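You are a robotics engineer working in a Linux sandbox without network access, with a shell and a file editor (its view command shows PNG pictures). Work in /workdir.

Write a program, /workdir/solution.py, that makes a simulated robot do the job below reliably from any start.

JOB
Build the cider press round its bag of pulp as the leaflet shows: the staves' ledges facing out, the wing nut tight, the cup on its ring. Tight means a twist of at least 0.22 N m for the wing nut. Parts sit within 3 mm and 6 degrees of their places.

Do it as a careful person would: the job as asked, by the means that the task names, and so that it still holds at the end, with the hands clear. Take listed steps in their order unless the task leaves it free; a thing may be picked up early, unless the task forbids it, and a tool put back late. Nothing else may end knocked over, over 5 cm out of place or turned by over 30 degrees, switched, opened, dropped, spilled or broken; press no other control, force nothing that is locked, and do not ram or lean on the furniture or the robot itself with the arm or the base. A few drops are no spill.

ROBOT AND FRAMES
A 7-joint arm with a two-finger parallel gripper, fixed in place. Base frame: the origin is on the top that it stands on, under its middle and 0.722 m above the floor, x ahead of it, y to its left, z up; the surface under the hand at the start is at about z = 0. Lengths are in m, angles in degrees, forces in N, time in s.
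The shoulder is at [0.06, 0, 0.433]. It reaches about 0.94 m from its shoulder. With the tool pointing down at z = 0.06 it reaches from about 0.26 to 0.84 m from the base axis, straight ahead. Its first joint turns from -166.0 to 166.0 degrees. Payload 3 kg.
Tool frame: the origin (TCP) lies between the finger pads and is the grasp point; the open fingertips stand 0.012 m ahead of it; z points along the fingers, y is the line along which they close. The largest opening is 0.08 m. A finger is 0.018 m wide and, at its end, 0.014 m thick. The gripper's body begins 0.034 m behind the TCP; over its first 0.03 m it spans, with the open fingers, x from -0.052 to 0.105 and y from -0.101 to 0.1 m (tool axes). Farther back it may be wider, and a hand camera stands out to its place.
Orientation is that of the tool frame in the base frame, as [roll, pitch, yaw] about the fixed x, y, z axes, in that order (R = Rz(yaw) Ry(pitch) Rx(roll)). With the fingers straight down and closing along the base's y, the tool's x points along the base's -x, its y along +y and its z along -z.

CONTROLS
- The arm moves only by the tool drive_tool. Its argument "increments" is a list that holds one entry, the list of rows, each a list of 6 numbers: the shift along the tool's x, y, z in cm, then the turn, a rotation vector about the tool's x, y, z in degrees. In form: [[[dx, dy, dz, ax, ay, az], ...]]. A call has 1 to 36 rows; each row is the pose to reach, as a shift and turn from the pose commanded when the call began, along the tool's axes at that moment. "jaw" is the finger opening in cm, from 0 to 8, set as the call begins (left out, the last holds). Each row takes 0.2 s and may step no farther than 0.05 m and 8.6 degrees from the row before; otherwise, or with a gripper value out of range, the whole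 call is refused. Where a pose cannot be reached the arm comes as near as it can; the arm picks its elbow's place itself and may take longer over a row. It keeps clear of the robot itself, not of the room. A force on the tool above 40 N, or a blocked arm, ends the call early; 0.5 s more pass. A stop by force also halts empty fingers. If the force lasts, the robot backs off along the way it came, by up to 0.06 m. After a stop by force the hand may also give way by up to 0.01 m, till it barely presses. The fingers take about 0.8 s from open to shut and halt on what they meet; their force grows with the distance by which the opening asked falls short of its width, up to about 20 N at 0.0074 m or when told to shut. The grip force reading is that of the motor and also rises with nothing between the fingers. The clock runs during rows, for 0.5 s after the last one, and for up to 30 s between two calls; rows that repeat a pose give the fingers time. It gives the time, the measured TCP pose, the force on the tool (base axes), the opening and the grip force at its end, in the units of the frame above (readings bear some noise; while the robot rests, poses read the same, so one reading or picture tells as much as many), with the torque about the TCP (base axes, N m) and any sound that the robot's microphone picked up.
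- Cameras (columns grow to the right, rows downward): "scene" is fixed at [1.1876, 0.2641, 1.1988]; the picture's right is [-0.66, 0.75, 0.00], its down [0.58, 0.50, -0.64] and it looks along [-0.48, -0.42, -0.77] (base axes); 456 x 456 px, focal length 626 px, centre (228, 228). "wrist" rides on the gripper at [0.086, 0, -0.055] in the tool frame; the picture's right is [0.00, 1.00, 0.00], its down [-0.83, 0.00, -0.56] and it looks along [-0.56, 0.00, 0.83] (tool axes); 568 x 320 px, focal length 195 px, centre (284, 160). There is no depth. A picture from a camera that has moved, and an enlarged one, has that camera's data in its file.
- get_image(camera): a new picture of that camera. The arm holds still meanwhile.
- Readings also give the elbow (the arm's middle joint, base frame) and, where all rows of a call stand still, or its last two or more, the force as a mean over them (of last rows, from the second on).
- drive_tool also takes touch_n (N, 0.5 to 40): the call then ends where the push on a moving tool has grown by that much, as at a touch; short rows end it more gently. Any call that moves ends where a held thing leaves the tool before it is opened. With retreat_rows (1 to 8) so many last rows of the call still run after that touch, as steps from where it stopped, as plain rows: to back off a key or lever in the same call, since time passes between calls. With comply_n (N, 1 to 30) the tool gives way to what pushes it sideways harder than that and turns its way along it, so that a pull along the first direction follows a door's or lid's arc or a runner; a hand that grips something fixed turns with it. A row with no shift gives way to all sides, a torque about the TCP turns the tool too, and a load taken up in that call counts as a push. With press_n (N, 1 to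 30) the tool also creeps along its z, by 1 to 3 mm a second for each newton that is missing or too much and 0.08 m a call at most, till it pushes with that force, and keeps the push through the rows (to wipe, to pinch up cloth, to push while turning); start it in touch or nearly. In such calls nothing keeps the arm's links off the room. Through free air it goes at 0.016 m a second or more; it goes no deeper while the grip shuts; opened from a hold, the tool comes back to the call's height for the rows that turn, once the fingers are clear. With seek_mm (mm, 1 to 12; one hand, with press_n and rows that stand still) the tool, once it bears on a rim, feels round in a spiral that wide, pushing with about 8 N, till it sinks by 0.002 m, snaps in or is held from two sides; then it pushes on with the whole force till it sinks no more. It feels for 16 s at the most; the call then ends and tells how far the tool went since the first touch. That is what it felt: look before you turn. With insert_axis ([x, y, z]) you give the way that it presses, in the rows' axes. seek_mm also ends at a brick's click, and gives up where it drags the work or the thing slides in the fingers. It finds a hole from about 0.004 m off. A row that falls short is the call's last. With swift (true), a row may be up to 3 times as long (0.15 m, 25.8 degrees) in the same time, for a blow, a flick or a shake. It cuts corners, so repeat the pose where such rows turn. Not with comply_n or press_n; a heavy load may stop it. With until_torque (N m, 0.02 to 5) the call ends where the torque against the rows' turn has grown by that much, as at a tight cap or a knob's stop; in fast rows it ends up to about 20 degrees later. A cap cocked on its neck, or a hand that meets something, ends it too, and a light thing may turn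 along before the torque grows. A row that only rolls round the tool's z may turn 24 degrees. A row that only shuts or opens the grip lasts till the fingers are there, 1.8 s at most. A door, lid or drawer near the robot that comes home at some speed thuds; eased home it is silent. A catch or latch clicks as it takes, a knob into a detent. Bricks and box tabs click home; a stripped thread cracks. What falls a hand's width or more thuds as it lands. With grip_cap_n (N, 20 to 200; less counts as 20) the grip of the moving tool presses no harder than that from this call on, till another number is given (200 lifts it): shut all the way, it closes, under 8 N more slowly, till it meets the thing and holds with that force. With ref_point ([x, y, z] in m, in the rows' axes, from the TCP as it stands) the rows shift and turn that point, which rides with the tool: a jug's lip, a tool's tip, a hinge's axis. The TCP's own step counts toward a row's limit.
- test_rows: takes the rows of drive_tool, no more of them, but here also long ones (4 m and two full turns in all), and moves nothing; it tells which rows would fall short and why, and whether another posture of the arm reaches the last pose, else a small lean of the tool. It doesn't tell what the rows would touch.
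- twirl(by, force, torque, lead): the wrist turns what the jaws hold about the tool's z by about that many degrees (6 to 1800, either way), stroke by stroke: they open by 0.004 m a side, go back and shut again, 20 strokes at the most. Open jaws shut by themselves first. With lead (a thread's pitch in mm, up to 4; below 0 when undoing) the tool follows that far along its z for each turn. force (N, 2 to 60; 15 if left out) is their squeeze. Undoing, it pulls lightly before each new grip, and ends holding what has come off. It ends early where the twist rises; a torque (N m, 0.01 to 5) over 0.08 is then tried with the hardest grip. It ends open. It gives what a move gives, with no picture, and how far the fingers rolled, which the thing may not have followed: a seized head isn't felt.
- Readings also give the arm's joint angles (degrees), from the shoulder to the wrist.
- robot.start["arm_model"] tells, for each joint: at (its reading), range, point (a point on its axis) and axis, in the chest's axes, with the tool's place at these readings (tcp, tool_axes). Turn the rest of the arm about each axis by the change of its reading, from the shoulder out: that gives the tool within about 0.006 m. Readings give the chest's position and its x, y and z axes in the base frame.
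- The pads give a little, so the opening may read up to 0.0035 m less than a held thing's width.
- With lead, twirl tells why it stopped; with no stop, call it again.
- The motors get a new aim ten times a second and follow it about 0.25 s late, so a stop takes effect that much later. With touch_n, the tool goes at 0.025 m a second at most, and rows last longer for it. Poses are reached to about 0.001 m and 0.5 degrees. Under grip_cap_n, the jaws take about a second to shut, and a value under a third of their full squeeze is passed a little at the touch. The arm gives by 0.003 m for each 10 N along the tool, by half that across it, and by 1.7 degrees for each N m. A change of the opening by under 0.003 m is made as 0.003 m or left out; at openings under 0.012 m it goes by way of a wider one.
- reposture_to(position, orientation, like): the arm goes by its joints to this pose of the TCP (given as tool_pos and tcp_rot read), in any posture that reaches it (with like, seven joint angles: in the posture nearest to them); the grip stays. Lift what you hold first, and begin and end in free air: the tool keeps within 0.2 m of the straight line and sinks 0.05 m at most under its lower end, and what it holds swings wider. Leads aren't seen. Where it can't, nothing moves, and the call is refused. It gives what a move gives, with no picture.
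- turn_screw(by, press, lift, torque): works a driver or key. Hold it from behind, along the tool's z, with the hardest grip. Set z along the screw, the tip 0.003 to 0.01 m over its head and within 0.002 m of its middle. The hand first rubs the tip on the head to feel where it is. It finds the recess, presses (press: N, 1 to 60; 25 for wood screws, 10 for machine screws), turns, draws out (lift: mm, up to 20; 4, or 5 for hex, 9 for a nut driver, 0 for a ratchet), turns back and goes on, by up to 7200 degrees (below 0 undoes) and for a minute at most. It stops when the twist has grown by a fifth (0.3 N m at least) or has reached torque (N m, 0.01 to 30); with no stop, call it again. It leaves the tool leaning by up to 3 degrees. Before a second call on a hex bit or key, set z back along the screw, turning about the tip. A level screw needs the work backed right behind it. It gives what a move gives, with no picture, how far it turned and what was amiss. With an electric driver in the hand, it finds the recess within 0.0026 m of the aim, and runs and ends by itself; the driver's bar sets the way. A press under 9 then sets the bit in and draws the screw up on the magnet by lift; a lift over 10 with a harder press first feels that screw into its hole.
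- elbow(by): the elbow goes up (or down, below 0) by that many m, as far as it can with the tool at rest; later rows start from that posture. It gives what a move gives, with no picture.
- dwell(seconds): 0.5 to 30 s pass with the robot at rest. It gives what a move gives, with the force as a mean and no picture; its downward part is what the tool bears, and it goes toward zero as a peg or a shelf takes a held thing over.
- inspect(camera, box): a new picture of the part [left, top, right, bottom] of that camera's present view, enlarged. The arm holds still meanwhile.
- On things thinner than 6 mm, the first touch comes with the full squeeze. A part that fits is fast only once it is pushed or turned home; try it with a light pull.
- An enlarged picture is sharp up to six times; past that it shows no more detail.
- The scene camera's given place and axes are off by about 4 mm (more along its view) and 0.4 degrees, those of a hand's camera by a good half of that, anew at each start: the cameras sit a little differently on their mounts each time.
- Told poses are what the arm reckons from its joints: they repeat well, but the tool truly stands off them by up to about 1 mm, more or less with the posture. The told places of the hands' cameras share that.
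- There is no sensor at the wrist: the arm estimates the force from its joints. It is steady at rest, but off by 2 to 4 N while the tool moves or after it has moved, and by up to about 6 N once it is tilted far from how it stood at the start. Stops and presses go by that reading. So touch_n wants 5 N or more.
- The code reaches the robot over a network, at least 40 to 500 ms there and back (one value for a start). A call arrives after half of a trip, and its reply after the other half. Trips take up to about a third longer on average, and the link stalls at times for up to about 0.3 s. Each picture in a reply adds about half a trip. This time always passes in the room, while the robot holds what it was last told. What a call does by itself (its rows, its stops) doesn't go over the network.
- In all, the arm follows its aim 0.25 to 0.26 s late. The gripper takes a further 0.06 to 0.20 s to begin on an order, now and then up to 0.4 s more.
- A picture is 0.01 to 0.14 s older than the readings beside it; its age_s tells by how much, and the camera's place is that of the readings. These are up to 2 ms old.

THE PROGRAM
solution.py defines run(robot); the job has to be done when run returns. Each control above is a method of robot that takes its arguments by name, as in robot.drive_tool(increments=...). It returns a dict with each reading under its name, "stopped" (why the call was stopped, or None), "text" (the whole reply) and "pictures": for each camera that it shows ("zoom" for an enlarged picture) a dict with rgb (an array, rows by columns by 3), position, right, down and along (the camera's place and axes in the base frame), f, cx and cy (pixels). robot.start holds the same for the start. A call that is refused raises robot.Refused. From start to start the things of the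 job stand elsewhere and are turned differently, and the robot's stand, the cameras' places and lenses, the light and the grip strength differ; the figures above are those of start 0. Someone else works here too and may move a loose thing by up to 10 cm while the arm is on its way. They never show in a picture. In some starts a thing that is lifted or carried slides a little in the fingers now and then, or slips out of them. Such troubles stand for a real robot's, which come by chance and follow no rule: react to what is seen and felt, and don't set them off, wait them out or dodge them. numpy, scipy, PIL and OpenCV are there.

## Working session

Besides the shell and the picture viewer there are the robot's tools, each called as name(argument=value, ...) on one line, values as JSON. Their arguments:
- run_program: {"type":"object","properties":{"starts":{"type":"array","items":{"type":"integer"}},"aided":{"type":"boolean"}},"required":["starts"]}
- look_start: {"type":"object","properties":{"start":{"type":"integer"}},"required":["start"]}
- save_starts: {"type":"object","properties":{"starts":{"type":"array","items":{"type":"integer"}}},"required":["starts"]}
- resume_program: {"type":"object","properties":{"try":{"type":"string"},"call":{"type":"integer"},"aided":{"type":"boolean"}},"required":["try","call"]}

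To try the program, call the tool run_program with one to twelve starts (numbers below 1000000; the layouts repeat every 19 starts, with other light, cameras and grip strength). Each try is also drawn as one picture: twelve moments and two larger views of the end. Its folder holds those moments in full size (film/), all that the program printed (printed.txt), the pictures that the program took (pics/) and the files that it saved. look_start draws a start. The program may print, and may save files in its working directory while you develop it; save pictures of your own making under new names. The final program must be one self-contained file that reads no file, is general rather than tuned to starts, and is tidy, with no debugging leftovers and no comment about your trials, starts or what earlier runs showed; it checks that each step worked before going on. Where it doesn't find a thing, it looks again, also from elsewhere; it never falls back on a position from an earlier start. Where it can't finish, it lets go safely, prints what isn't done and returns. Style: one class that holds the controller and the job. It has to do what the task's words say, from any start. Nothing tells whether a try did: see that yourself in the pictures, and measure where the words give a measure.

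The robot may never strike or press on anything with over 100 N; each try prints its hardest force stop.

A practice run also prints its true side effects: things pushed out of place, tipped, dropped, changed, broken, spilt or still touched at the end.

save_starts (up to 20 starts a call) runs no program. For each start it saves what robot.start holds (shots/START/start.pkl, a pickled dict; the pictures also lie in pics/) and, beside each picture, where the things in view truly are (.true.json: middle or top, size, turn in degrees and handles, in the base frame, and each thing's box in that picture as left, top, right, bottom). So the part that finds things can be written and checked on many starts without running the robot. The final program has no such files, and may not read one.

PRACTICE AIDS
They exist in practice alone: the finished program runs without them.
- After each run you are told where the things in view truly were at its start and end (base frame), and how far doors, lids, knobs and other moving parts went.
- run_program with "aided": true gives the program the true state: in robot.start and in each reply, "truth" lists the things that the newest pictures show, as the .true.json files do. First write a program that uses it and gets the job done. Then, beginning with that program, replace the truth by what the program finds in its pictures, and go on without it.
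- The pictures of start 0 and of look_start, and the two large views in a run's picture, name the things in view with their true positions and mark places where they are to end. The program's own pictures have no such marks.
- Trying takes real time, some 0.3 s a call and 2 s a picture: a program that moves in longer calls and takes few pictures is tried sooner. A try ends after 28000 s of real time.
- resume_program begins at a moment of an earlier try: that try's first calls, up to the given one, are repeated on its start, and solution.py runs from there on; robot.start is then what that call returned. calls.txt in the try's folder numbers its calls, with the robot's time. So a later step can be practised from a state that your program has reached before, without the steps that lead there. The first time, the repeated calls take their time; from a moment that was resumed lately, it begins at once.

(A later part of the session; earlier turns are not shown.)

View /workdir/pics/sk.png

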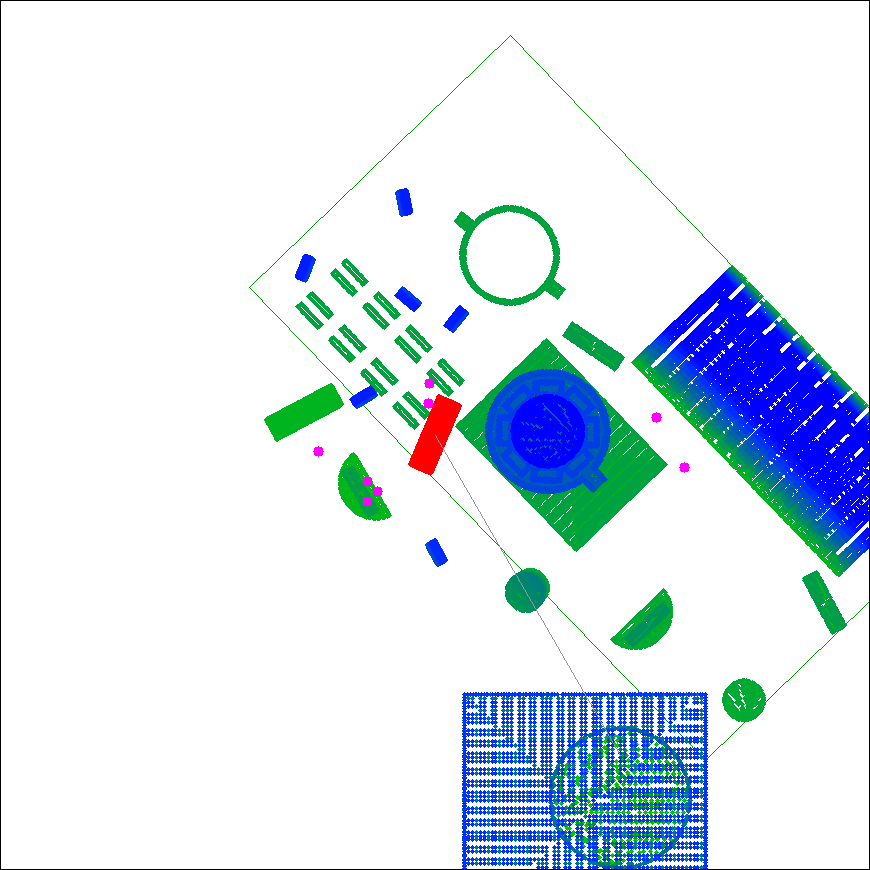

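```bash
cd /workdir; cat dev/t_plan.py; grep -n "def ground" -A12 dev/p5_find.py dev/p4_shapes.py dev/p3_vision.py | head -40; grep -n "def lattice" -A6 dev/p*.py
```

```text
import sys; sys.path.insert(0,'/workdir/dev')
from devlib import *
G=load(*ALL); globals().update(G)
V='-v' in sys.argv
def tilt(T): return angle(T[:3,2],-Z)
def go(c,J):
    t=time.time(); r=c.route(c.joints,J,c.clutter()); t=time.time()-t
    L=r and np.abs(np.diff([c.joints,*r],axis=0)).max(1).sum()
    if V: print('   route',r and (len(r),round(L),round(np.abs(J-c.joints).max())),'%.1fs'%t)
    c.joints=J; return '[NONE]' if r is None else '' if t<1.5 else '[r%.0fs,%d]'%(t,len(r))
def dry(s,shake=None):
    st=pickle.load(open(f'shots/{s}/start.pkl','rb')); c=CiderPress(Record(start=st))
    F=[make_thing(*x) for x in pickle.load(open('data/found%d.pk'%s,'rb'))]
    c.things+=F; c.mat=F[-1]; c.stand=F[0]; t0=time.time(); out=[]
    if shake: shake(c)
    c.joints=c.raised(c.joints,.1)
    for n,seat in enumerate(LEAFLET):
        txt=''; th=m=None
        for k in range(7):
            t1=time.time(); cand=sorted((t for t in c.loose() if t.name==seat.name),key=lambda t:(t is not th,-np.linalg.norm(t.pose[:2,3])))
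            try: m=c.plan(cand,seat,m)
            except Impasse: th=cand[0]; txt+='FAIL%s'%th.pose[:3,3].round(2); break
            th=m.thing
            if c.caution<1: txt+='!%.1f'%c.caution
            if not m.goal:
                txt+='P'+go(c,m.joints[0]); c.joints=m.joints[0]; th.pose=m.end
                if V: print(seat.name,'PUSH',len(m.tools),'tilt %.0f'%(tilt(m.tools[0])),m.joints[1].round(),'%.1fs'%(time.time()-t1))
                continue
            d='%.0f/%.0f c%.1f+%.1f+%.1f r%.0f/%.1f'%(tilt(th.pose@m.grip.pose),tilt(m.goal.pose@m.grip.pose),m.grip.cost,m.pick.cost,m.drop.cost,m.pick.room*1e3,m.drop.room*1e3)
            if V: print(seat.name,'seat' if m.goal.seat else 'STAGE',d,'tcp',(m.grip.pose[:3,3]*1e3).round(),'open',m.pick.opening,m.drop.opening,m.pick.joints[1].round(),m.drop.joints[1].round(),'%.1fs'%(time.time()-t1))
            txt+=go(c,m.pick.joints[0]); c.joints=m.pick.joints[-1]; c.held=th; c.hold=inverse(m.grip.pose); txt+=go(c,m.drop.joints[-1]); c.held=None; c.joints=m.drop.joints[0]
            th.pose=m.goal.pose; txt+=('>' if not m.goal.seat else '.')+('(%.0f)'%m.pick.cost if m.pick.cost>5 else '')+('{%.0f}'%m.drop.cost if m.drop.cost>7 else '')
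            if m.goal.seat: break
        th.pose=c.stand.pose@seat.pose@shift(*c.random.normal(0,.0004,2)); th.seat=seat; out.append(seat.name[:2]+txt)
    print(s,'%.0fs'%(time.time()-t0),*out,flush=True)
if __name__=='__main__':
    for s in [int(a) for a in sys.argv[1:] if a!='-v']: dry(s)
dev/p5_find.py:41:def ground(mat, points, border=0.0):
dev/p5_find.py-42-    """Height of the table or the mat under the points."""
dev/p5_find.py-43-    return MAT_HEIGHT * (np.abs(carry(inverse(mat.pose), points)[..., :2]) < MAT_SIZE / 2 + border).all(-1)
dev/p5_find.py-44-
dev/p5_find.py-45-
dev/p5_find.py-46-def guess_mat(views):
dev/p5_find.py-47-    """The level pose at which the mat covers most of the green in the pictures."""
dev/p5_find.py-48-    best = (-np.inf, None)
dev/p5_find.py-49-    for yaw in np.arange(0, 180, 1.5):
dev/p5_find.py-50-        cells = lattice(shift(0.3, 0, MAT_HEIGHT) @ turn(Z, yaw), 1.0, 1.0, 0.01)
dev/p5_find.py-51-        if yaw == 0:
dev/p5_find.py-52-            seen = np.array([in_frame(v, cells) for v in views])
dev/p5_find.py-53-            green = np.sum([is_green(sample(v, cells)) for v in views] * seen, 0) / (seen.sum(0) + 0.5)
--
dev/p5_find.py:181:def grounded(thing, mat):
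dev/p5_find.py-182-    """Takes the small errors of tilt and height out of the fit of a part that rests on the ground."""
dev/p5_find.py-183-    at = pose(middle_of(thing)) @ squared(thing.pose) @ pose(-thing.shape.centre)
dev/p5_find.py-184-    if np.linalg.norm(carry(at, thing.shape.corners) - corners_of(thing), axis=1).max() > 0.002:
dev/p5_find.py-185-        at = thing.pose
dev/p5_find.py-186-    lift = sinking(make_thing(thing.name, at), mat)
dev/p5_find.py-187-    if abs(lift) < 0.003 and thing.name != "stand":
dev/p5_find.py-188-        thing.pose = shift(z=lift) @ at
dev/p5_find.py-189-    return thing
dev/p5_find.py-190-
dev/p5_find.py-191-
dev/p5_find.py-192-def examine(guess, views, known, mat, rng, bias=1.0):
dev/p5_find.py-193-    """The best fit of a part that was proposed at about that pose; another way round must beat it by the bias."""
dev/p5_find.py:35:def lattice(frame, half_x, half_y, cell):
dev/p5_find.py-36-    """Points of a level grid round the frame's origin."""
dev/p5_find.py-37-    xs, ys = np.meshgrid(np.arange(-half_x, half_x, cell), np.arange(-half_y, half_y, cell))
dev/p5_find.py-38-    return carry(frame, np.stack([xs, ys, 0 * xs], -1))
dev/p5_find.py-39-
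dev/p5_find.py-40-
dev/p5_find.py-41-def ground(mat, points, border=0.0):
```

View /workdir/start0/pics/000_scene.png

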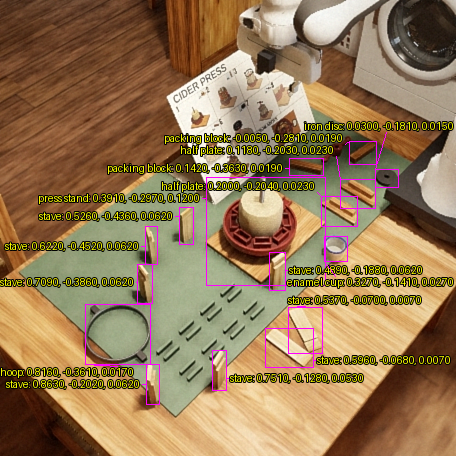

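```bash
cd /workdir; export OMP_NUM_THREADS=1 OPENBLAS_NUM_THREADS=1
cat > /tmp/a.py <<'E'
import sys; sys.path.insert(0,'/workdir/dev')
from t_state import *
S=600
ims=[]
allp=[]
for s in range(19):
    F=[make_thing(*x) for x in pickle.load(open('/workdir/data/found%d.pk'%s,'rb'))]
    M=inverse(F[-1].pose)
    P=np.array([carry(M,middle_of(t)) for t in F[:-1]]); allp.append(P)
    print(s,'robot',M[:2,3],'x',P[:,0].min().round(2),P[:,0].max().round(2),'y',P[:,1].min().round(2),P[:,1].max().round(2))
    if s in (0,3,7,11):
        st=pickle.load(open('/workdir/shots/%d/start.pkl'%s,'rb')); v=make_view(st['pictures']['scene'])
        L=lattice(F[-1].pose,.9,.9,.004); im=sample(v,L)
        ok=in_frame(v,L); im=(np.clip(im,0,None)*ok[...,None]); im=(im/im.max()*255).astype(np.uint8)[...,::-1].copy()
        for k in range(0,450,25): im[k,::5]=255; im[::5,k]=255
        ims.append(im)
cv2.imwrite('/workdir/pics/sk.png',np.vstack([np.hstack(ims[:2]),np.hstack(ims[2:])]))
E
python3 /tmp/a.py
```

```text
0 robot [-0.4   0.39] x -0.4 0.47 y -0.06 0.33
1 robot [-0.26  0.38] x -0.41 0.43 y -0.03 0.34
2 robot [-0.36  0.38] x -0.45 0.42 y -0.01 0.25
3 robot [-0.45  0.39] x -0.45 0.44 y -0.03 0.32
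4 robot [-0.44  0.4 ] x -0.46 0.43 y -0.05 0.33
5 robot [-0.4  0.4] x -0.46 0.47 y -0.03 0.33
6 robot [-0.4   0.39] x -0.45 0.43 y -0.05 0.31
7 robot [-0.32  0.4 ] x -0.39 0.43 y -0.05 0.34
8 robot [-0.35  0.39] x -0.45 0.46 y -0.07 0.32
9 robot [-0.23  0.4 ] x -0.46 0.55 y -0.03 0.33
10 robot [-0.33  0.4 ] x -0.43 0.46 y -0.06 0.32
11 robot [-0.42  0.38] x -0.45 0.43 y -0.04 0.33
12 robot [-0.27  0.4 ] x -0.46 0.37 y 0.0 0.27
13 robot [-0.34  0.4 ] x -0.45 0.46 y -0.04 0.26
14 robot [-0.43  0.4 ] x -0.46 0.43 y -0.05 0.32
15 robot [-0.35  0.4 ] x -0.44 0.46 y -0.04 0.33
16 robot [-0.35  0.38] x -0.46 0.47 y -0.04 0.26
17 robot [-0.35  0.39] x -0.45 0.46 y -0.03 0.33
18 robot [-0.35  0.39] x -0.46 0.45 y -0.0 0.33
```

View /workdir/pics/sk.png

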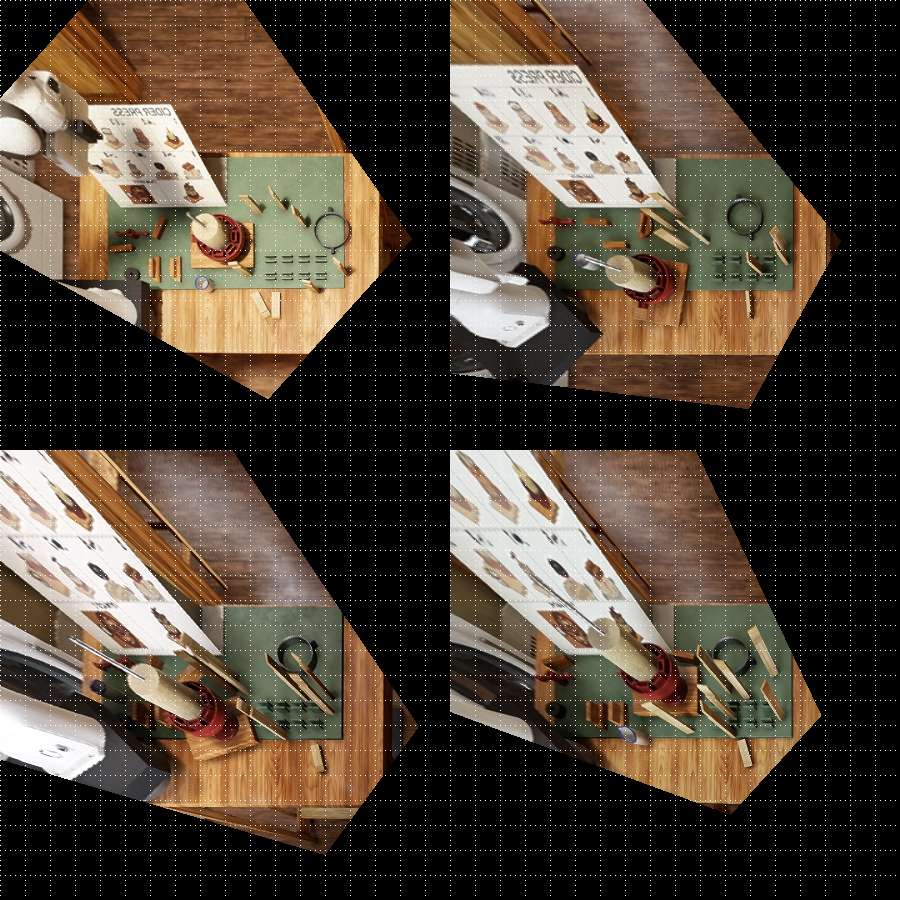

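```bash
cd /workdir; export OMP_NUM_THREADS=1 OPENBLAS_NUM_THREADS=1
python3 - <<'E'
import sys; sys.path.insert(0,'/workdir/dev'); from ed import *
sub('p7_plan',"lattice(self.mat.pose @ shift(0, 0.07), 0.45, 0.3, 0.02).reshape(-1, 3)\n        border = 0.1 if thing.name == \"hoop\" else 0.06\n",
 "lattice(self.mat.pose @ shift(0, 0.1), 0.46, 0.33, 0.02).reshape(-1, 3)\n        border = 0.1 if thing.name == \"hoop\" else 0.06\n")
sub('p7_plan',"        return spots[np.argmax(room - 3 * (reach - 0.52) ** 2 + self.random.normal(0, 0.005 / self.caution, len(spots)))]",
"        merit = room - 2 * np.maximum(border + 0.01 - room, 0) - 3 * (reach - 0.52) ** 2\n        return spots[np.argmax(merit + self.random.normal(0, 0.005 / self.caution, len(spots)))]")
E
cat > /tmp/a.py <<'E'
import sys; sys.path.insert(0,'/workdir/dev')
from t_state import *
import time
job,part=jobview('022_start49','== 674 stave')
seat=LEAFLET[0]
cl=job.clutter(part)
for job.caution in (1,.6,.3):
  for k in range(2):
    t=time.time()
    spot=job.free_spot(part,cl)
    flat=job.stages(part,seat,spot,squared(part.pose)); up=job.stages(part,seat,spot,UPRIGHT)
    st=site(part.pose)
    m1=job.best_move('stave',st,flat,cl)
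    n2=sum(job.best_move('stave',f,up,cl) is not None for f in flat)
    n3=sum(job.best_move('stave',u,job.seats(seat),cl) is not None for u in up[::3])
    print(job.caution,spot,m1 is not None,n2,n3,round(time.time()-t,1))
t=time.time(); m=job.plan([part],seat); print(m.goal and show(m.goal.pose),getattr(m,'depth',None),job.caution,time.time()-t)
E
python3 /tmp/a.py; tools/plan_all.sh
```

```text
1 [0.45 0.47 0.  ] True 10 4 6.0
1 [0.45 0.47 0.  ] True 10 4 5.7
0.6 [0.45 0.47 0.  ] True 10 4 5.7
0.6 [0.45 0.47 0.  ] True 10 4 5.6
0.3 [0.45 0.47 0.  ] True 11 4 5.1
0.3 [0.45 0.47 0.  ] True 11 4 5.2
[487.  497.3   6.5][142.9  90.    0. ] 2 1.0 1.779102087020874
0 33s st. st. st. st. st. st. st>. st>. ho>. ha. ha[r3s,5]. bl. bl. di. wi. cu.
1 52s st. st. st. st. st. st>. st>. st>. ho. ha>. ha>. bl. blP. di. wi>. cu.
2 44s st. st. st. st. st[NONE]. st. st>. st. ho. ha>.{8} haP. bl. bl. di. wi>. cu.
3 42s st. st. st. st. st. st. st>. st>. ho. ha. ha. bl. blP. di. wi. cu.
4 42s st. st. st. st. st. st. st>. st>. ho. ha. ha>. blP. blP. di. wi. cu.
5 36s st. st. st. st. st>. st>. st. st>. ho. ha. ha. bl. blP. di. wi. cu.
6 47s st. st. st. st. st. st>. st>. st>. ho. ha. ha>. bl. blP. diP. wi. cu.
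7 33s st[r4s,2]. st. st. st. st.{7} st. st. st>. ho. ha. ha. bl. bl. di. wi>. cu.{10}
8 42s st. st. st. st. st. st>. st>. st>. ho. ha. ha>. bl. bl>. di. wi. cu.
9 62s st. st. st. st. st. st>. st>. st>>[NONE]. ho. ha[r2s,4]. ha. blP. bl!0.6PP!0.6>. di. wi>. cu.
10 66s st. st. st. st. st. st>. st>>. stP>. ho. ha. ha. bl>. blPPP. diP. wi. cu.
11 36s st. st. st. st. st. st>. st>. st>. ho. ha. ha. bl. blP. di. wi. cu.
12 49s st. st. st. st. st. st. st. st>[NONE]. ho. ha. ha. bl. bl!0.6PP. di. wi. cu.
13 39s st. st. st. st. st. st. st. st. ho. ha. haP>. bl. blP. di>(7). wi. cu!0.3.
14 34s st. st. st. st. st>. st>. st>. st>. ho. ha. ha. bl. bl. di. wi. cu.
15 51s st. st. st. st. st>. st>. st>. st>. ho. ha. ha>. bl. blP. di.(7) wi. cu.
16 39s st. st. st. st. st. st. st. st>. ho. ha>. ha>. bl. bl. diP. wi. cu.
17 47s st. st. st. st. st>. st>. st>. st>>. ho. ha. ha>. bl. bl. di. wi. cu.
18 35s st. st. st. st. st. st. st>. st>>. ho. ha. ha. bl. bl. di. wi>. cu.
```

```bash
cd /workdir; export OMP_NUM_THREADS=1 OPENBLAS_NUM_THREADS=1
(python3 dev/t_plan.py 2 -v | head -16 | cut -c1-220) & (python3 dev/t_plan.py 12 -v | sed -n 20,28p | cut -c1-220); wait
```

```text
stave seat 40/41 c1.5+1.8+2.8 r18/7.0 tcp [ 2.  0. 90.] open 0.0518 0.0398 [ 56.  83.  19.  40.  26.  53. -96.] [  42.   30.   51.  140.  -68.   70. -192.] 1.5s
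   route (1, 192, 192) 0.0s
   route (2, 147, 112) 0.1s
stave seat 10/11 c1.8+1.8+3.2 r8/7.6 tcp [ 7.  0. 90.] open 0.043800000000000006 0.0398 [ 71.  71.   6.  56.  -2.  43. -18.] [  81.   15.    0.  147.  156.   -9. -144.] 1.3s
   route (2, 193, 174) 0.0s
   route (2, 159, 157) 0.8s
stave seat 0/1 c1.8+0.9+2.1 r20/8.7 tcp [ 7.  0. 90.] open 0.0518 0.0398 [ 81.  73.  -3.  50.   4.  57. -12.] [-15.  32.  65. 151. -69.  32. -48.] 1.0s
   route (2, 178, 151) 0.1s
   route (3, 144, 121) 0.2s
stave seat 10/10 c1.7+1.8+1.3 r20/8.6 tcp [ 8.  0. 72.] open 0.0518 0.0398 [  59.   71.   40.   71.  -53.   64. -204.] [  69.   22.    3.  138.   -4.   30. -174.] 1.1s
   route (2, 170, 156) 0.0s
   route (1, 62, 62) 0.0s
stave seat 10/11 c1.9+0.9+4.6 r20/3.0 tcp [10.  0. 72.] open 0.0518 0.0358 [ 86.  50.  -7. 101.  -8.  25.  72.] [ 99.  25.  -3. 140. 143. -16. -72.] 1.4s
   route (1, 246, 246) 0.0s
   route None 4.0s
stave seat 10/9 c1.9+1.3+5.2 r12/2.6 tcp [10.  0. 72.] open 0.0518 0.0358 [ 87.  53. -27. 102.  23.  35.  96.] [  48.   22.    4.  141. -152.  -13.   90.] 0.7s
   route (2, 65, 60) 0.0s
   route (2, 118, 82) 0.0s
stave STAGE 0/0 c1.6+2.6+0.9 r19/20.0 tcp [-2.  0. 97.] open 0.0282 0.0282 [  74.   28.   -8.  146. -151.   -8.  -36.] [  99.   30.   -1.  139.    3.   11. -174.] 3.7s
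   route (2, 233, 156) 0.0s
   route (2, 165, 152) 0.1s
stave seat 10/10 c1.9+2.9+4.4 r20/2.5 tcp [10.  0. 72.] open 0.0518 0.0398 [  53.   47.   41.  129.  -77.   40. -204.] [  60.   17.    1.  148.  148.   -6. -132.] 1.7s
   route (2, 269, 89) 0.0s
   route None 5.0s
hoop seat 20/20 c3.2+1.2+1.5 r15/6.8 tcp [-83.   0.  17.] open 0.034 0.022 [ 51.  57.   9. 101.  39.  10.  96.] [ 74.  20. -14. 134.  -7.  44. -24.] 0.8s
```

```bash
cd /workdir; export OMP_NUM_THREADS=1 OPENBLAS_NUM_THREADS=1
cat > /tmp/a.py <<'E'
import sys; sys.path.insert(0,'/workdir/dev')
import t_plan as T
from t_plan import *
np.set_printoptions(suppress=True,precision=1,linewidth=170,legacy='1.25')
def go(c,J):
    r=c.route(c.joints,J,c.clutter())
    if r is None:
        pickle.dump(([(t.name,t.pose) for t in c.things],c.things.index(c.held) if False else [k for k,t in enumerate(c.things) if t is c.held],c.hold,c.joints,J,c.caution),open('/tmp/none%s.pk'%sys.argv[1],'wb')); sys.exit()
    c.joints=J; return ''
T.go=go
dry(int(sys.argv[1]))
E
python3 /tmp/a.py 2 & python3 /tmp/a.py 12; wait; python3 /tmp/a.py 9
cat > /tmp/b.py <<'E'
import sys; sys.path.insert(0,'/workdir/dev')
from t_state import *
np.set_printoptions(suppress=True,precision=1,linewidth=190,legacy='1.25')
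def case(s):
    th,h,hold,J0,J1,caution=pickle.load(open('/tmp/none%s.pk'%s,'rb'))
    c=CiderPress(Record(start=pickle.load(open('/workdir/shots/0/start.pkl','rb'))))
    c.things=[make_thing(*t) for t in th]; c.mat=next(t for t in c.things if t.name=='mat'); c.held=c.things[h[0]] if h else None; c.hold=hold; c.caution=caution
    return c,J0,J1
if __name__=='__main__':
  for s in sys.argv[1:]:
    c,J0,J1=case(s); cl=c.clutter()
    print(s,J0,J1,c.caution,link_poses(J0)[7][:3,3]*1000,link_poses(J1)[7][:3,3]*1000)
    for a,b in ((J0,J1),(c.raised(J0,.14),c.raised(J1,.14)),(J1,c.raised(J1,.07)),(J0,c.raised(J0,.07))):
        J=np.linspace(a,b,12)
        print(' ',a,b); print('   air',1000*c.air(link_poses(J)[:,7],cl)); print('   arm',1000*c.arm_room(J,cl)+12); print('   z',1000*link_poses(J)[:,7,2,3])
E
python3 /tmp/b.py 2 12 9
```

```text
2 [ 83.7  33.7  -4.3 106.1 -10.8  36.2  72. ] [ 93.   16.7   6.9 142.2 144.6 -22.8 -72. ] 1.0 [190.8 645.4 212.2] [ 90.9 329.4 187.7]
  [ 83.7  33.7  -4.3 106.1 -10.8  36.2  72. ] [ 93.   16.7   6.9 142.2 144.6 -22.8 -72. ]
   air [109.6 109.9 115.5 124.6 107.2  87.6  60.1  28.5  13.3  -4.2  -9.4  21. ]
   arm [ 97.8 107.2 116.5 100.   92.8  85.9  79.6  73.8  68.9  64.8  61.9  60.2]
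   z [212.2 214.8 219.6 224.1 226.1 224.6 219.5 211.6 202.4 194.  188.5 187.7]
  [ 77.7   9.9   2.8 119.4 -12.6  46.8  72. ] [ 14.5 -70.2  75.6 152.8  64.2  68.2  18. ]
   air [265.1 307.8 346.  385.2 404.7 411.9 406.4 389.1 361.9 327.5 120.4  67.4]
   arm [ 96.6  99.7 103.  106.4  86.4  49.1  12.9 -19.2 -35.1 -39.  -35.  -15.2]
   z [352.2 396.5 435.6 466.1 485.7 492.8 487.2 469.6 442.  407.  367.7 327.7]
  [ 93.   16.7   6.9 142.2 144.6 -22.8 -72. ] [ 16.9 -61.6  86.2 158.8  71.1  54.4  18. ]
   air [ 21.    5.8  53.3  86.3 281.6 317.8 335.5 331.3 306.3 266.2  75.5   7.9]
   arm [ 60.2  77.2  92.7  92.1  71.7  50.7  30.1   4.5 -25.  -33.6 -41.  -26.3]
   z [187.7 219.8 261.6 307.6 350.9 384.1 401.4 399.5 378.7 343.2 299.9 257.7]
  [ 83.7  33.7  -4.3 106.1 -10.8  36.2  72. ] [ 83.   21.4  -3.2 114.2 -11.6  40.4  72. ]
   air [109.6 116.3 122.8 129.4 136.  142.5 164.4 170.7 176.9 183.  189.1 195.1]
   arm [97.8 97.8 97.8 97.7 97.7 97.7 97.6 97.6 97.6 97.5 97.5 97.4]
   z [212.2 218.9 225.6 232.2 238.7 245.2 251.5 257.8 264.  270.2 276.2 282.2]
12 [  28.    64.1   74.   132.4  -84.5   70.6 -204. ] [  33.4    7.5   28.9  153.4  147.6  -12.2 -132. ] 1.0 [-34.8 467.2 162. ] [242.4 228.  190.9]
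  [  28.    64.1   74.   132.4  -84.5   70.6 -204. ] [  33.4    7.5   28.9  153.4  147.6  -12.2 -132. ]
   air [ 84.   72.   77.3  86.2  89.5  85.4  77.2  52.8 -19.8 -13.9 -14.   20.9]
   arm [ 80.4  86.1  91.3  96.1 100.3 103.9 106.8  94.1  56.4  47.5  67.5 104.3]
   z [162.  152.8 155.3 159.7 159.7 154.3 146.6 141.9 144.2 154.7 171.2 190.9]
  [ 13.3 -70.7  85.1 136.   64.2  74.4  60. ] [-14.3 -71.8  69.8 160.   71.8  71.9 -42. ]
   air [224.  228.5 232.6 236.5 240.1 135.9 110.4  90.1  77.4  54.7  36.5  34.4]
   arm [-24.9 -37.  -43.5 -39.  -37.5 -45.1 -42.4 -39.1 -41.3 -44.4 -37.8 -37.1]
   z [302.  306.7 311.2 315.2 318.8 322.  324.7 327.  328.8 330.  330.7 330.9]
  [  33.4    7.5   28.9  153.4  147.6  -12.2 -132. ] [ -28.7   11.    90.   146.   149.3  -27.5 -138. ]
   air [20.9 19.6 18.2 16.1 13.9 10.8  7.9  5.3  2.3  0.3  1.3  8.3]
   arm [104.3 106.6 108.4 107.1 105.9 104.6 103.3 102.  100.7  99.4  98.1  96.8]
   z [190.9 194.2 198.1 202.5 207.6 213.3 219.6 226.6 234.2 242.5 251.4 260.9]
  [  28.    64.1   74.   132.4  -84.5   70.6 -204. ] [ 10.4 -68.2  95.9 137.   69.6  65.1  60. ]
   air [ 84.  123.8 161.6 193.  216.9 232.3 238.7 235.6 219.2 114.9 174.4 154. ]
   arm [ 80.4  97.  116.3 134.8 107.3  72.4  32.9 -14.2 -44.9 -36.3 -39.3 -22.4]
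   z [162.  201.7 239.4 271.9 296.6 311.8 316.8 311.9 298.5 278.6 255.4 232. ]
9 [  46.3   17.     1.2  131.5   -0.7   31.5 -132. ] [ -70.9   13.2   73.6  155.   148.6  -24.5 -150. ] 1.0 [418.  391.1 220. ] [303.6 -28.6 208.3]
  [  46.3   17.     1.2  131.5   -0.7   31.5 -132. ] [ -70.9   13.2   73.6  155.   148.6  -24.5 -150. ]
   air [124.  122.9 125.6 114.8 105.3 105.1  56.7  23.1   7.8  -3.2  -2.7  20.9]
   arm [131.4 128.8 125.9 122.8 119.5 116.  112.3 101.   71.6  64.4  80.   67.7]
   z [220.  219.9 221.6 223.  222.5 219.7 214.9 209.1 203.8 200.9 201.9 208.3]
  [  53.5   -4.6   -6.   135.2   -0.6   49.4 -132. ] [-62.7 -61.6  57.4 161.7  51.1  72.5 -48. ]
   air [264.  285.7 305.2 320.8 323.6 327.1 325.6 318.  304.7 103.8  60.9  34.3]
   arm [134.8 140.1 142.8 135.   86.3  55.5  24.3   4.7   6.9  20.1  29.   54.7]
   z [360.  382.2 401.7 417.  427.2 431.5 429.8 422.2 409.2 391.8 371.1 348.3]
  [ -70.9   13.2   73.6  155.   148.6  -24.5 -150. ] [-69.6 -93.5  77.9 168.8  78.8  95.9 -60. ]
   air [ 20.9  -3.6 -11.4  16.7  45.2  63.9  68.5  57.9  35.6  15.    2.3   8.8]
   arm [67.7 71.  72.  78.4 88.4 99.9 93.8 80.9 72.4 67.6 65.1 64.2]
   z [208.3 213.6 229.4 250.2 270.3 285.6 293.6 294.4 290.2 284.1 279.3 278.3]
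  [  46.3   17.     1.2  131.5   -0.7   31.5 -132. ] [  40.8    3.5    6.7  137.5   -0.6   39.  -132. ]
   air [124.  130.8 137.6 144.3 150.8 157.3 163.7 170.  176.2 182.2 188.2 194. ]
   arm [131.4 131.6 131.8 132.  132.1 132.3 132.5 132.6 132.8 132.9 133.1 133.2]
   z [220.  226.9 233.6 240.3 246.9 253.4 259.8 266.  272.2 278.3 284.2 290. ]
```

```bash
cd /workdir; export OMP_NUM_THREADS=1 OPENBLAS_NUM_THREADS=1
python3 - <<'E'
import sys; sys.path.insert(0,'/workdir/dev'); from ed import *
cut('p6_control',"    def raised(self, joints, height):","    def route(self, start",'''    def raised(self, joints, height):
        """The posture most like that one with the tool higher up and nearer to a handy reach; the tool leans if it must."""
        tool = link_poses(joints)[7]
        out = (tool[:3, 3] - SHOULDER) * (X + Y)
        step = np.clip(0.45 - np.linalg.norm(out), -height, height) * unit(out) / 2 + height * Z
        options = self.postures(pose(step) @ tool)[:, 0]
        costs = np.abs(options - joints).max(1) + 10 * self.strain(options)
        if costs.min(initial=np.inf) < 50 + 250 * height:
            return options[costs.argmin()]
        rates = link_poses(joints + np.eye(7)[:4])[:, 7, :3, 3] - tool[:3, 3]
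        return np.clip(joints + np.r_[np.linalg.lstsq(rates.T, step, 0.1)[0], 0, 0, 0], *(self.limits + DETOUR_MARGINS))

''')
E
grep -n "DETOUR_MARGINS" dev/p2_arm.py; sed -n '/def raised/,/def route/p' dev/p6_control.py | tail -5
cat > /tmp/c.py <<'E'
exec(open('/tmp/b.py').read().split("if __name__")[0])
import time
for s in (2,12,9):
    c,J0,J1=case(s); t=time.time(); r=c.route(J0,J1,c.clutter()); print(s,round(time.time()-t,1),r)
E
python3 /tmp/c.py; grep -h -B6 "no free way" runs/021_start4[07]/log.txt | cut -c1-200 | tail -30
```

```text
            return options[costs.argmin()]
        rates = link_poses(joints + np.eye(7)[:4])[:, 7, :3, 3] - tool[:3, 3]
        return np.clip(joints + np.r_[np.linalg.lstsq(rates.T, step, 0.1)[0], 0, 0, 0], *(self.limits + DETOUR_MARGINS))

    def route(self, start, end, clutter):
2 1.2 [array([ 95.7,  12.7,  21.3, 143.3, 129. , -16.2, -64.9]), array([ 93. ,  16.7,   6.9, 142.2, 144.6, -22.8, -72. ])]
12 5.2 None
9 1.4 [array([ -63.5,    3.5,  -14.3,  123.3,  115.1,   13.4, -164.2]), array([ -40.1,    6.7,   -7.3,  158. ,  146.3,  -27. , -162.3]), array([ -70.9,   13.2,   73.6,  155. ,  148.6,  -24.5, -150. ])]
   [view 54]
  feel None short [-0.19  0.17  0.5 ] force [-0.9  0.4  0.5]
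  gripped 0.032 0.0318 36.8 [-1.5  1.3  1.3]
  held stave change [-0.03 -0.03  0.1   0.96  0.16  1.56] support [0.84, 0.85] 29.71 0.032
   [view 55]
  drop seat caution 0.6 room 0.0025 [101.  24.  -4. 140. 143. -16. -72.]
Setback: no free way for the arm.
--
   [view 108]
  feel None short [ 0.13 -0.29  0.2 ] force [ 0.4  0.5 -0.7]
  gripped 0.032 0.0318 23.9 [ 1.   1.3 -0.4]
  held stave change [-0.24 -0.37 -0.39  1.3  -6.61 -0.88] support [0.75, 0.83] 47.6 0.032
   [view 109]
  drop seat caution 1.0 room 0.0014 [ -25.   17.   26.  149.  154.  -18. -156.]
Setback: no free way for the arm.
--
   [view 118]
  feel None short [0.92 0.17 0.1 ] force [0.5 1.8 1.1]
  gripped 0.0318 0.0318 23.8 [0.6 1.7 1.2]
  held stave change [ 0.01  0.11 -0.07 -8.89  1.35 -0.21] support [0.81, 0.82] 41.86 0.0318
   [view 119]
  drop seat caution 0.6 room 0.0012 [  14.   15.  -27.  149. -156.  -18.  -36.]
Setback: no free way for the arm.
```

```bash
cd /workdir; export OMP_NUM_THREADS=1 OPENBLAS_NUM_THREADS=1; grep -n "DETOUR_MARGINS =\|JOINT_WEIGHTS =" dev/p*.py
cat > /tmp/c.py <<'E'
exec(open('/tmp/b.py').read().split("if __name__")[0])
import time
for s in (2,12,9):
    c,J0,J1=case(s); cl=c.clutter()
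    for h in (.07,.14,.21):
        a,b=J1,c.raised(J1,h); J=np.linspace(a,b,12)
        print(' ',a,b); print('   air',1000*c.air(link_poses(J)[:,7],cl)); print('   z',1000*link_poses(J)[:,7,2,3], (1000*c.arm_room(J,cl)+12).min())
E
python3 /tmp/c.py
```

```text
dev/p4_shapes.py:106:DETOUR_MARGINS = np.array([[6, 50, 6, 6, 6, 6, 6], [-6, -6, -6, -16, -6, -6, -6]])
dev/p4_shapes.py:107:JOINT_WEIGHTS = np.array([1, 1, 0.7, 0.8, 0.5, 0.5, 0.25])
  [ 93.   16.7   6.9 142.2 144.6 -22.8 -72. ] [ 93.1   3.2   6.4 144.8 144.6 -22.8 -72. ]
   air [21.  16.9 12.9  8.7  6.4  8.7  7.2  6.5  4.9  4.1  3.8  8.3]
   z [187.7 194.1 200.6 207.  213.5 220.  226.5 233.  239.6 246.1 252.7 259.2] 60.1967330119174
  [ 93.   16.7   6.9 142.2 144.6 -22.8 -72. ] [ 93.4 -11.    6.2 148.9 144.6 -22.8 -72. ]
   air [21.  13.8  8.   9.5  6.7  6.9 14.1 25.5 37.2 49.7 61.2 66.7]
   z [187.7 200.5 213.3 226.2 239.  251.7 264.5 277.1 289.7 302.1 314.5 326.7] 60.1967330119174
  [ 93.   16.7   6.9 142.2 144.6 -22.8 -72. ] [ 19.7 -62.5  63.  149.6  48.5  68.7  24. ]
   air [ 21.   -0.2  50.2  83.3 322.  373.9 407.6 422.  409.5 381.4 347.9 118.8]
   z [187.7 224.  274.5 333.  391.3 440.6 473.9 487.  480.2 457.9 427.4 397.7] -42.37721458210057
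  [  33.4    7.5   28.9  153.4  147.6  -12.2 -132. ] [  35.4   -9.    31.9  156.9  147.6  -12.2 -132. ]
   air [20.9 16.6 12.7  8.3  4.   2.2  2.5  4.7  5.1  6.5  7.2 11.4]
   z [190.9 197.3 203.7 210.2 216.6 223.1 229.5 236.  242.5 249.  255.4 261.9] 104.31723866947995
  [  33.4    7.5   28.9  153.4  147.6  -12.2 -132. ] [  37.5  -25.4   34.9  158.   147.6  -12.2 -132. ]
   air [20.9 10.4  0.1  1.8  3.   9.7 16.2 10.3 18.3 31.3 45.1 60.1]
   z [190.9 204.4 218.1 232.  246.  260.2 274.4 288.7 303.1 317.4 331.8 346.1] 94.56727055835292
  [  33.4    7.5   28.9  153.4  147.6  -12.2 -132. ] [-19.6 -77.8  60.4 153.5  64.9  84.1 -42. ]
   air [ 20.9  -4.   32.2  82.6 112.1 356.9 385.5 400.2 389.3 366.2 135.3 103.3]
   z [190.9 229.6 280.  335.3 387.6 429.9 457.5 468.2 463.4 446.7 423.8 400.9] -47.516406714263
  [ -70.9   13.2   73.6  155.   148.6  -24.5 -150. ] [ -66.6  -19.6   95.9  158.   148.6  -24.5 -150. ]
   air [20.9 14.9  8.6  3.2 -2.7 -4.6 -1.6 -4.9  0.4 -2.3 -3.6 -3.6]
   z [208.3 214.8 221.1 227.  232.7 238.  242.9 247.5 251.8 255.8 259.5 262.8] 49.63582210357166
  [ -70.9   13.2   73.6  155.   148.6  -24.5 -150. ] [ -62.3  -49.   118.2  158.   148.6  -24.5 -150. ]
   air [20.9  7.4 -2.  -2.   0.6  6.7 14.6 18.1 20.1 20.9 23.1 27. ]
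   z [208.3 221.2 233.  243.4 252.3 259.5 265.3 269.5 272.5 274.3 275.5 276.1] 53.92320193137891
  [ -70.9   13.2   73.6  155.   148.6  -24.5 -150. ] [ -57.9  -49.   140.7  158.   148.6  -24.5 -150. ]
   air [20.9  5.  -4.6 -1.1 -3.8 -2.7 -1.7 -1.8 -3.5 -0.2 -3.6  0.6]
   z [208.3 222.3 233.6 241.7 246.4 247.8 246.  241.4 234.5 226.2 217.  207.9] 16.013054563952483
```

```bash
cd /workdir; export OMP_NUM_THREADS=1 OPENBLAS_NUM_THREADS=1
python3 - <<'E'
import sys; sys.path.insert(0,'/workdir/dev'); from ed import *
sub('p6_control',"def raised(self, joints, height):","def raised(self, joints, height, scatter=0.0):")
sub('p6_control',"unit(out) / 2 + height * Z\n","unit(out) / 2 + self.random.normal(height * Z, scatter)\n")
sub('p6_control',"< 50 + 250 * height:","< 75:")
sub('p6_control',"""            if attempt < 7:
                aim = self.raised(both[side], 0.07 * ((attempt + 1) // 2)) if attempt else start
""","""            if attempt < 7 or attempt % 6 < 2:
                aim = self.raised(both[side], 0.07 * (1 + (attempt - 1) // 2 % 3), 0.06 * (attempt > 6)) if attempt else start
""")
E
cat > /tmp/c.py <<'E'
exec(open('/tmp/b.py').read().split("if __name__")[0])
import time
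for s in (2,12,9):
    c,J0,J1=case(s)
    for k in range(6):
        t=time.time(); r=c.route(J0,J1,c.clutter()); print(s,round(time.time()-t,1),r and (len(r),round(np.abs(np.diff([J0,*r],axis=0)).max(1).sum())),end='; ')
    print()
E
python3 /tmp/c.py
```

```text
2 0.7 (3, 182); 2 0.2 (2, 182); 2 0.3 (3, 186); 2 0.2 (2, 173); 2 0.2 (2, 175); 2 0.6 (3, 185); 
12 1.9 (4, 278); 12 4.4 (3, 296); 12 6.0 None; 12 6.2 None; 12 3.9 (4, 369); 12 3.6 (5, 284); 
9 1.7 (3, 230); 9 1.6 (3, 196); 9 4.6 None; 9 3.3 (3, 258); 9 1.2 (3, 179); 9 3.6 (4, 261); 
```

```bash
cd /workdir; export OMP_NUM_THREADS=1 OPENBLAS_NUM_THREADS=1
python3 - <<'E'
import sys; sys.path.insert(0,'/workdir/dev'); from ed import *
sub('p6_control',"needed = np.minimum(0.022, (ends","needed = np.minimum(ends.margin, (ends")
sub('p6_control',"            side = attempt % 2\n","            side, ends.margin = attempt % 2, np.interp(attempt, (40, 250), (0.022, 0.011))\n")
E
python3 /tmp/c.py; grep -h -B5 "did not get where" runs/021_start{39,45,47}/log.txt | cut -c1-260 | tail -40
```

```text
2 0.7 (3, 182); 2 0.2 (2, 182); 2 0.3 (3, 186); 2 0.2 (2, 173); 2 0.2 (2, 175); 2 0.6 (3, 185); 
12 1.9 (4, 278); 12 3.5 (4, 281); 12 2.8 (4, 270); 12 4.1 (4, 248); 12 5.8 (4, 310); 12 3.4 (4, 249); 
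9 1.7 (3, 230); 9 1.6 (3, 196); 9 1.6 (2, 195); 9 2.1 (3, 287); 9 3.1 (3, 214); 9 3.1 (3, 167); 
   [view 294]
  confirm wing nut [193.3 -71.7  24. ][-90.   -0.  -64.6] moved [0.0002, 0.002] support 0.85 143.68
   [view 295]
  feel stopped in row 13: TOUCH short [ 1.12 -0.19  3.66] force [ 0.4 -2.1  5.1]
  dragged None [-21.9   0.6  23. ]
Setback: the hand did not get where it was to go: None.
--
  held stave change [ 0.04 -0.3  -0.01 -2.86 -1.47 -0.76] support [0.37, 0.36, 0.37, 0.36, 0.38] 31.54 0.0316
   [view 19]
  stand moved [ 0.05  0.04 -0.03  0.04 -0.25  0.32] support 0.82 371.29
   [view 20]
  STOP 200.8 stopped in row 8: the force on the tool passed its limit at 40 N (the readings are from after the stop); the commanded pose is now the measured one 0.0316 [0.8 1.6 1.4]
Setback: the hand did not get where it was to go: stopped in row 8: the force on the tool passed its limit at 40 N (the readings are from after the stop); the commanded pose is now the measured one.
--
   [view 303]
  confirm disc [ 109.9 -165.8    9. ][  0.    0.  -36.4] moved [0.0003, 5.67] support 0.8 81.49
   [view 304]
  feel None short [ 0.56 -0.59 -0.3 ] force [ 2.1  1.  -0.4]
  gripped 0.053 0.056 38.6 [ 2.8  0.9 -0.2]
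Setback: the hand did not get where it was to go: None.
--
== 1051 block DRAG [206.2  -6.8   9. ][  0.    0.  105.4] to [245.4 -96.3  67.6][-141.2  -21.1 -169.2] 0.0 [  56.   60.  -18.  151.  134.  -10. -108.] 0.6
refused [ 47.2 -19.8  26.9 158.  146.  -26.7 -89.6] [  44.35   42.98   -6.16  153.54  131.45  -28.4  -108.  ] 2
   swing off 6.43 [ 40.  12.  17. 156. 136. -28. -96.] [ 46.  12.  10. 156. 139. -28. -99.] None
refused [ 40.   11.8  16.8 156.2 136.3 -28.2 -95.8] [  44.35   42.98   -6.16  153.54  131.45  -28.4  -108.  ] 1
refused [  41.    27.6    6.4  154.8  133.4  -28.8 -101.5] [  44.35   42.98   -6.16  153.54  131.45  -28.4  -108.  ] 0
Setback: the hand did not get where it was to go: None.
```

```bash
cd /workdir; grep -h -A14 "passed its limit at 40 N (the readings are from after the stop); the commanded pose is now the measured one\.$" runs/021_start45/log.txt | cut -c1-200 | head -20; echo ....; grep -B14 "STOP 200.8" runs/021_start45/log.txt | cut -c1-200; echo ....;  grep -B12 -A12 "gripped 0.053 0.056" runs/021_start4[57]/log.txt | grep -v "view " | cut -c28-230
```

```text
Setback: the hand did not get where it was to go: stopped in row 8: the force on the tool passed its limit at 40 N (the readings are from after the stop); the commanded pose is now the measured one.
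  drop stage caution 1.0 room 0.0192 [  -7.   55.    2.   86.   10.   63. -162.]
  held stave change [ -1.53   0.16  -2.73  -1.14 -26.97  -0.53] support [0.26, 0.37, 0.35, 0.4, 0.41] 31.47 0.0315
   [view 21]
Setback: the stave slid in the fingers.
  drop stage caution 1.0 room 0.019 [  -6.   54.    1.   88.   10.   60. -162.]
  held stave change [ 0.    0.06 -0.01 -1.72  0.   -1.74] support [0.37, 0.39, 0.43, 0.43, 0.44] 31.47 0.0315
   [view 22]
  feel stopped in row 3: TOUCH short [ 0.81 -0.99 18.24] force [ 1.6  1.8 -0.5]
  feel stopped in row 4: TOUCH short [ 0.91 -1.09 26.24] force [ 0.9  1.7 -0.6]
    likeness [0.36, 0.29]
  confirm stave [661.8 -21.3  29.5][  0.4  -1.2 -28.6] moved [0.0043, 1.64] support 0.36 54.18
   [view 23]
   swing off 6.8 [  40.    0.  -23.  142.  -65.   31. -132.] [  47.    1.  -30.  142.  -65.   31. -132.] None
    round hoop [0.76 0.13 0.01] [0.0003, 0.8] 0.71 153.5
....
   [view 15]
  drop seat caution 1.0 room 0.0057 [-81.  52.  65. 153. -66.  37. -72.]
  held stave change [-0.12  0.07  0.6  -2.51  1.94 -3.36] support [0.38, 0.43, 0.39, 0.39, 0.39] 31.21 0.0315
   [view 16]
  stand moved [-0.79  0.22 -0.21  0.56  0.31  2.23] support 0.83 372.49
   [view 17]
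  held stave change [ 2.72  0.4   0.38  2.8  90.62  6.36] support [0.49, 0.56, 0.65] 34.45 0.0316
   [view 18]
Setback: the stave slid in the fingers.
  drop seat caution 1.0 room 0.0067 [-83.  57.  66. 152. -62.  40. -78.]
  held stave change [ 0.04 -0.3  -0.01 -2.86 -1.47 -0.76] support [0.37, 0.36, 0.37, 0.36, 0.38] 31.54 0.0316
   [view 19]
  stand moved [ 0.05  0.04 -0.03  0.04 -0.25  0.32] support 0.82 371.29
   [view 20]
  STOP 200.8 stopped in row 8: the force on the tool passed its limit at 40 N (the readings are from after the stop); the commanded pose is now the measured one 0.0316 [0.8 1.6 1.4]
....
sc [0.71] []
search disc 3 [['[ 110.1 -164.5    9. ][  0.    0.  -44.4]', 0.71]]
 1930 disc seat [ 110.1 -164.5    9. ][  0.    0.  -44.4] grip [ 0.   0.  16.5][-180.   20.  -60.] [ -91.   48.   -1.  142. -150.  -11.  -18.] [ -52.   -4.   73.  155.   19.   44. -162.] 1.0 cpu 695
  round cup [ 0.16 -0.25  0.01] [0.001, 0.86] 0.83 68.75
confirm disc [ 110.  -166.1    9. ][  0.    0.  -42.1] moved [0.0016, 2.31] support 0.77 41.62
confirm disc [ 109.9 -165.8    9. ][  0.    0.  -36.4] moved [0.0003, 5.67] support 0.8 81.49
feel None short [ 0.56 -0.59 -0.3 ] force [ 2.1  1.  -0.4]
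gripped 0.053 0.056 38.6 [ 2.8  0.9 -0.2]
tback: the hand did not get where it was to go: None.
drop seat caution 1.0 room 0.0026 [ -55.   -4.   77.  155.   19.   44. -162.]
JECT disc [ 112.4 -184.9   45.1][ -0.1   0.2 -36.1]
tback: the disc slipped out of the fingers.
fused [-52.2  12.1 -14.4 158.2 -97.6 -25.   21.9] [ -4.58 -10.     2.26 153.71 -18.64  78.82  18.  ] 2
 swing off 6.61 [-35.   1.   0. 156. -58.  27.  20.] [-28.   1.  -6. 156. -58.  27.  20.] None
 swing off 4.06 [ -25.   74. -121.  150.   45.  120.  -93.] [ -28.   78. -120.  149.   46.  124.  -96.] None
 swing off 4.76 [ -24.   85. -112.  160.   54.  121.  -99.] [ -26.   89. -111.  160.   55.  125. -102.] None
 swing off 4.61 [-18.  52. -88. 128.  39. 102. -75.] [-17.  56. -89. 128.  41. 105. -78.] None
  round cup [ 0.16 -0.25  0.01] [0.0011, 0.13] 0.84 286.98
sc [0.74] []
search disc 4 [['[ 112.3 -183.2    9. ][0.  0.  1.4]', 0.74]]
```

```bash
cd /workdir; export OMP_NUM_THREADS=1 OPENBLAS_NUM_THREADS=1; grep -B12 "\[view 15\]" runs/021_start45/log.txt | cut -c1-200; python3 dev/t_views.py 021_start45 3 0.8 14 15 16 18 21 23
```

```text
== 148 stave seat [698.4 364.7   9. ][  0.    0.  139.7] grip [ 7.  0. 70.][180.  20.   0.] [ 41.  62. -11.  79. -17.  37.  90.] [  61.   19.  -46.  153.   65.   36. -162.] 1.0 cpu 27
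   swing off 6.08 [ -53.  -34.   53.  150.  153.  -14. -145.] [ -55.  -35.   52.  149.  158.  -13. -151.] None
    round stave [0.67 0.26 0.01] [0.0004, 0.2] 0.8 63.02
    likeness [0.81, 0.53]
  confirm stave [697.9 364.7   9. ][  0.   0. 139.] moved [0.0006, 0.7] support 0.81 52.5
   [view 13]
    likeness [0.82, 0.62]
  confirm stave [698.  364.4   9. ][  0.    0.  138.9] moved [0.0003, 0.0463] support 0.82 107.84
   [view 14]
  feel None short [ 0.63 -1.14 -0.3 ] force [ 0.6  0.3 -0.3]
  gripped 0.032 0.0318 38.8 [ 0.6  0.3 -0.2]
  held stave change [ 0.08 -0.2  -0.27  0.88 -0.97  1.71] support [0.39, 0.41, 0.43, 0.42, 0.44] 31.23 0.0315
   [view 15]
```

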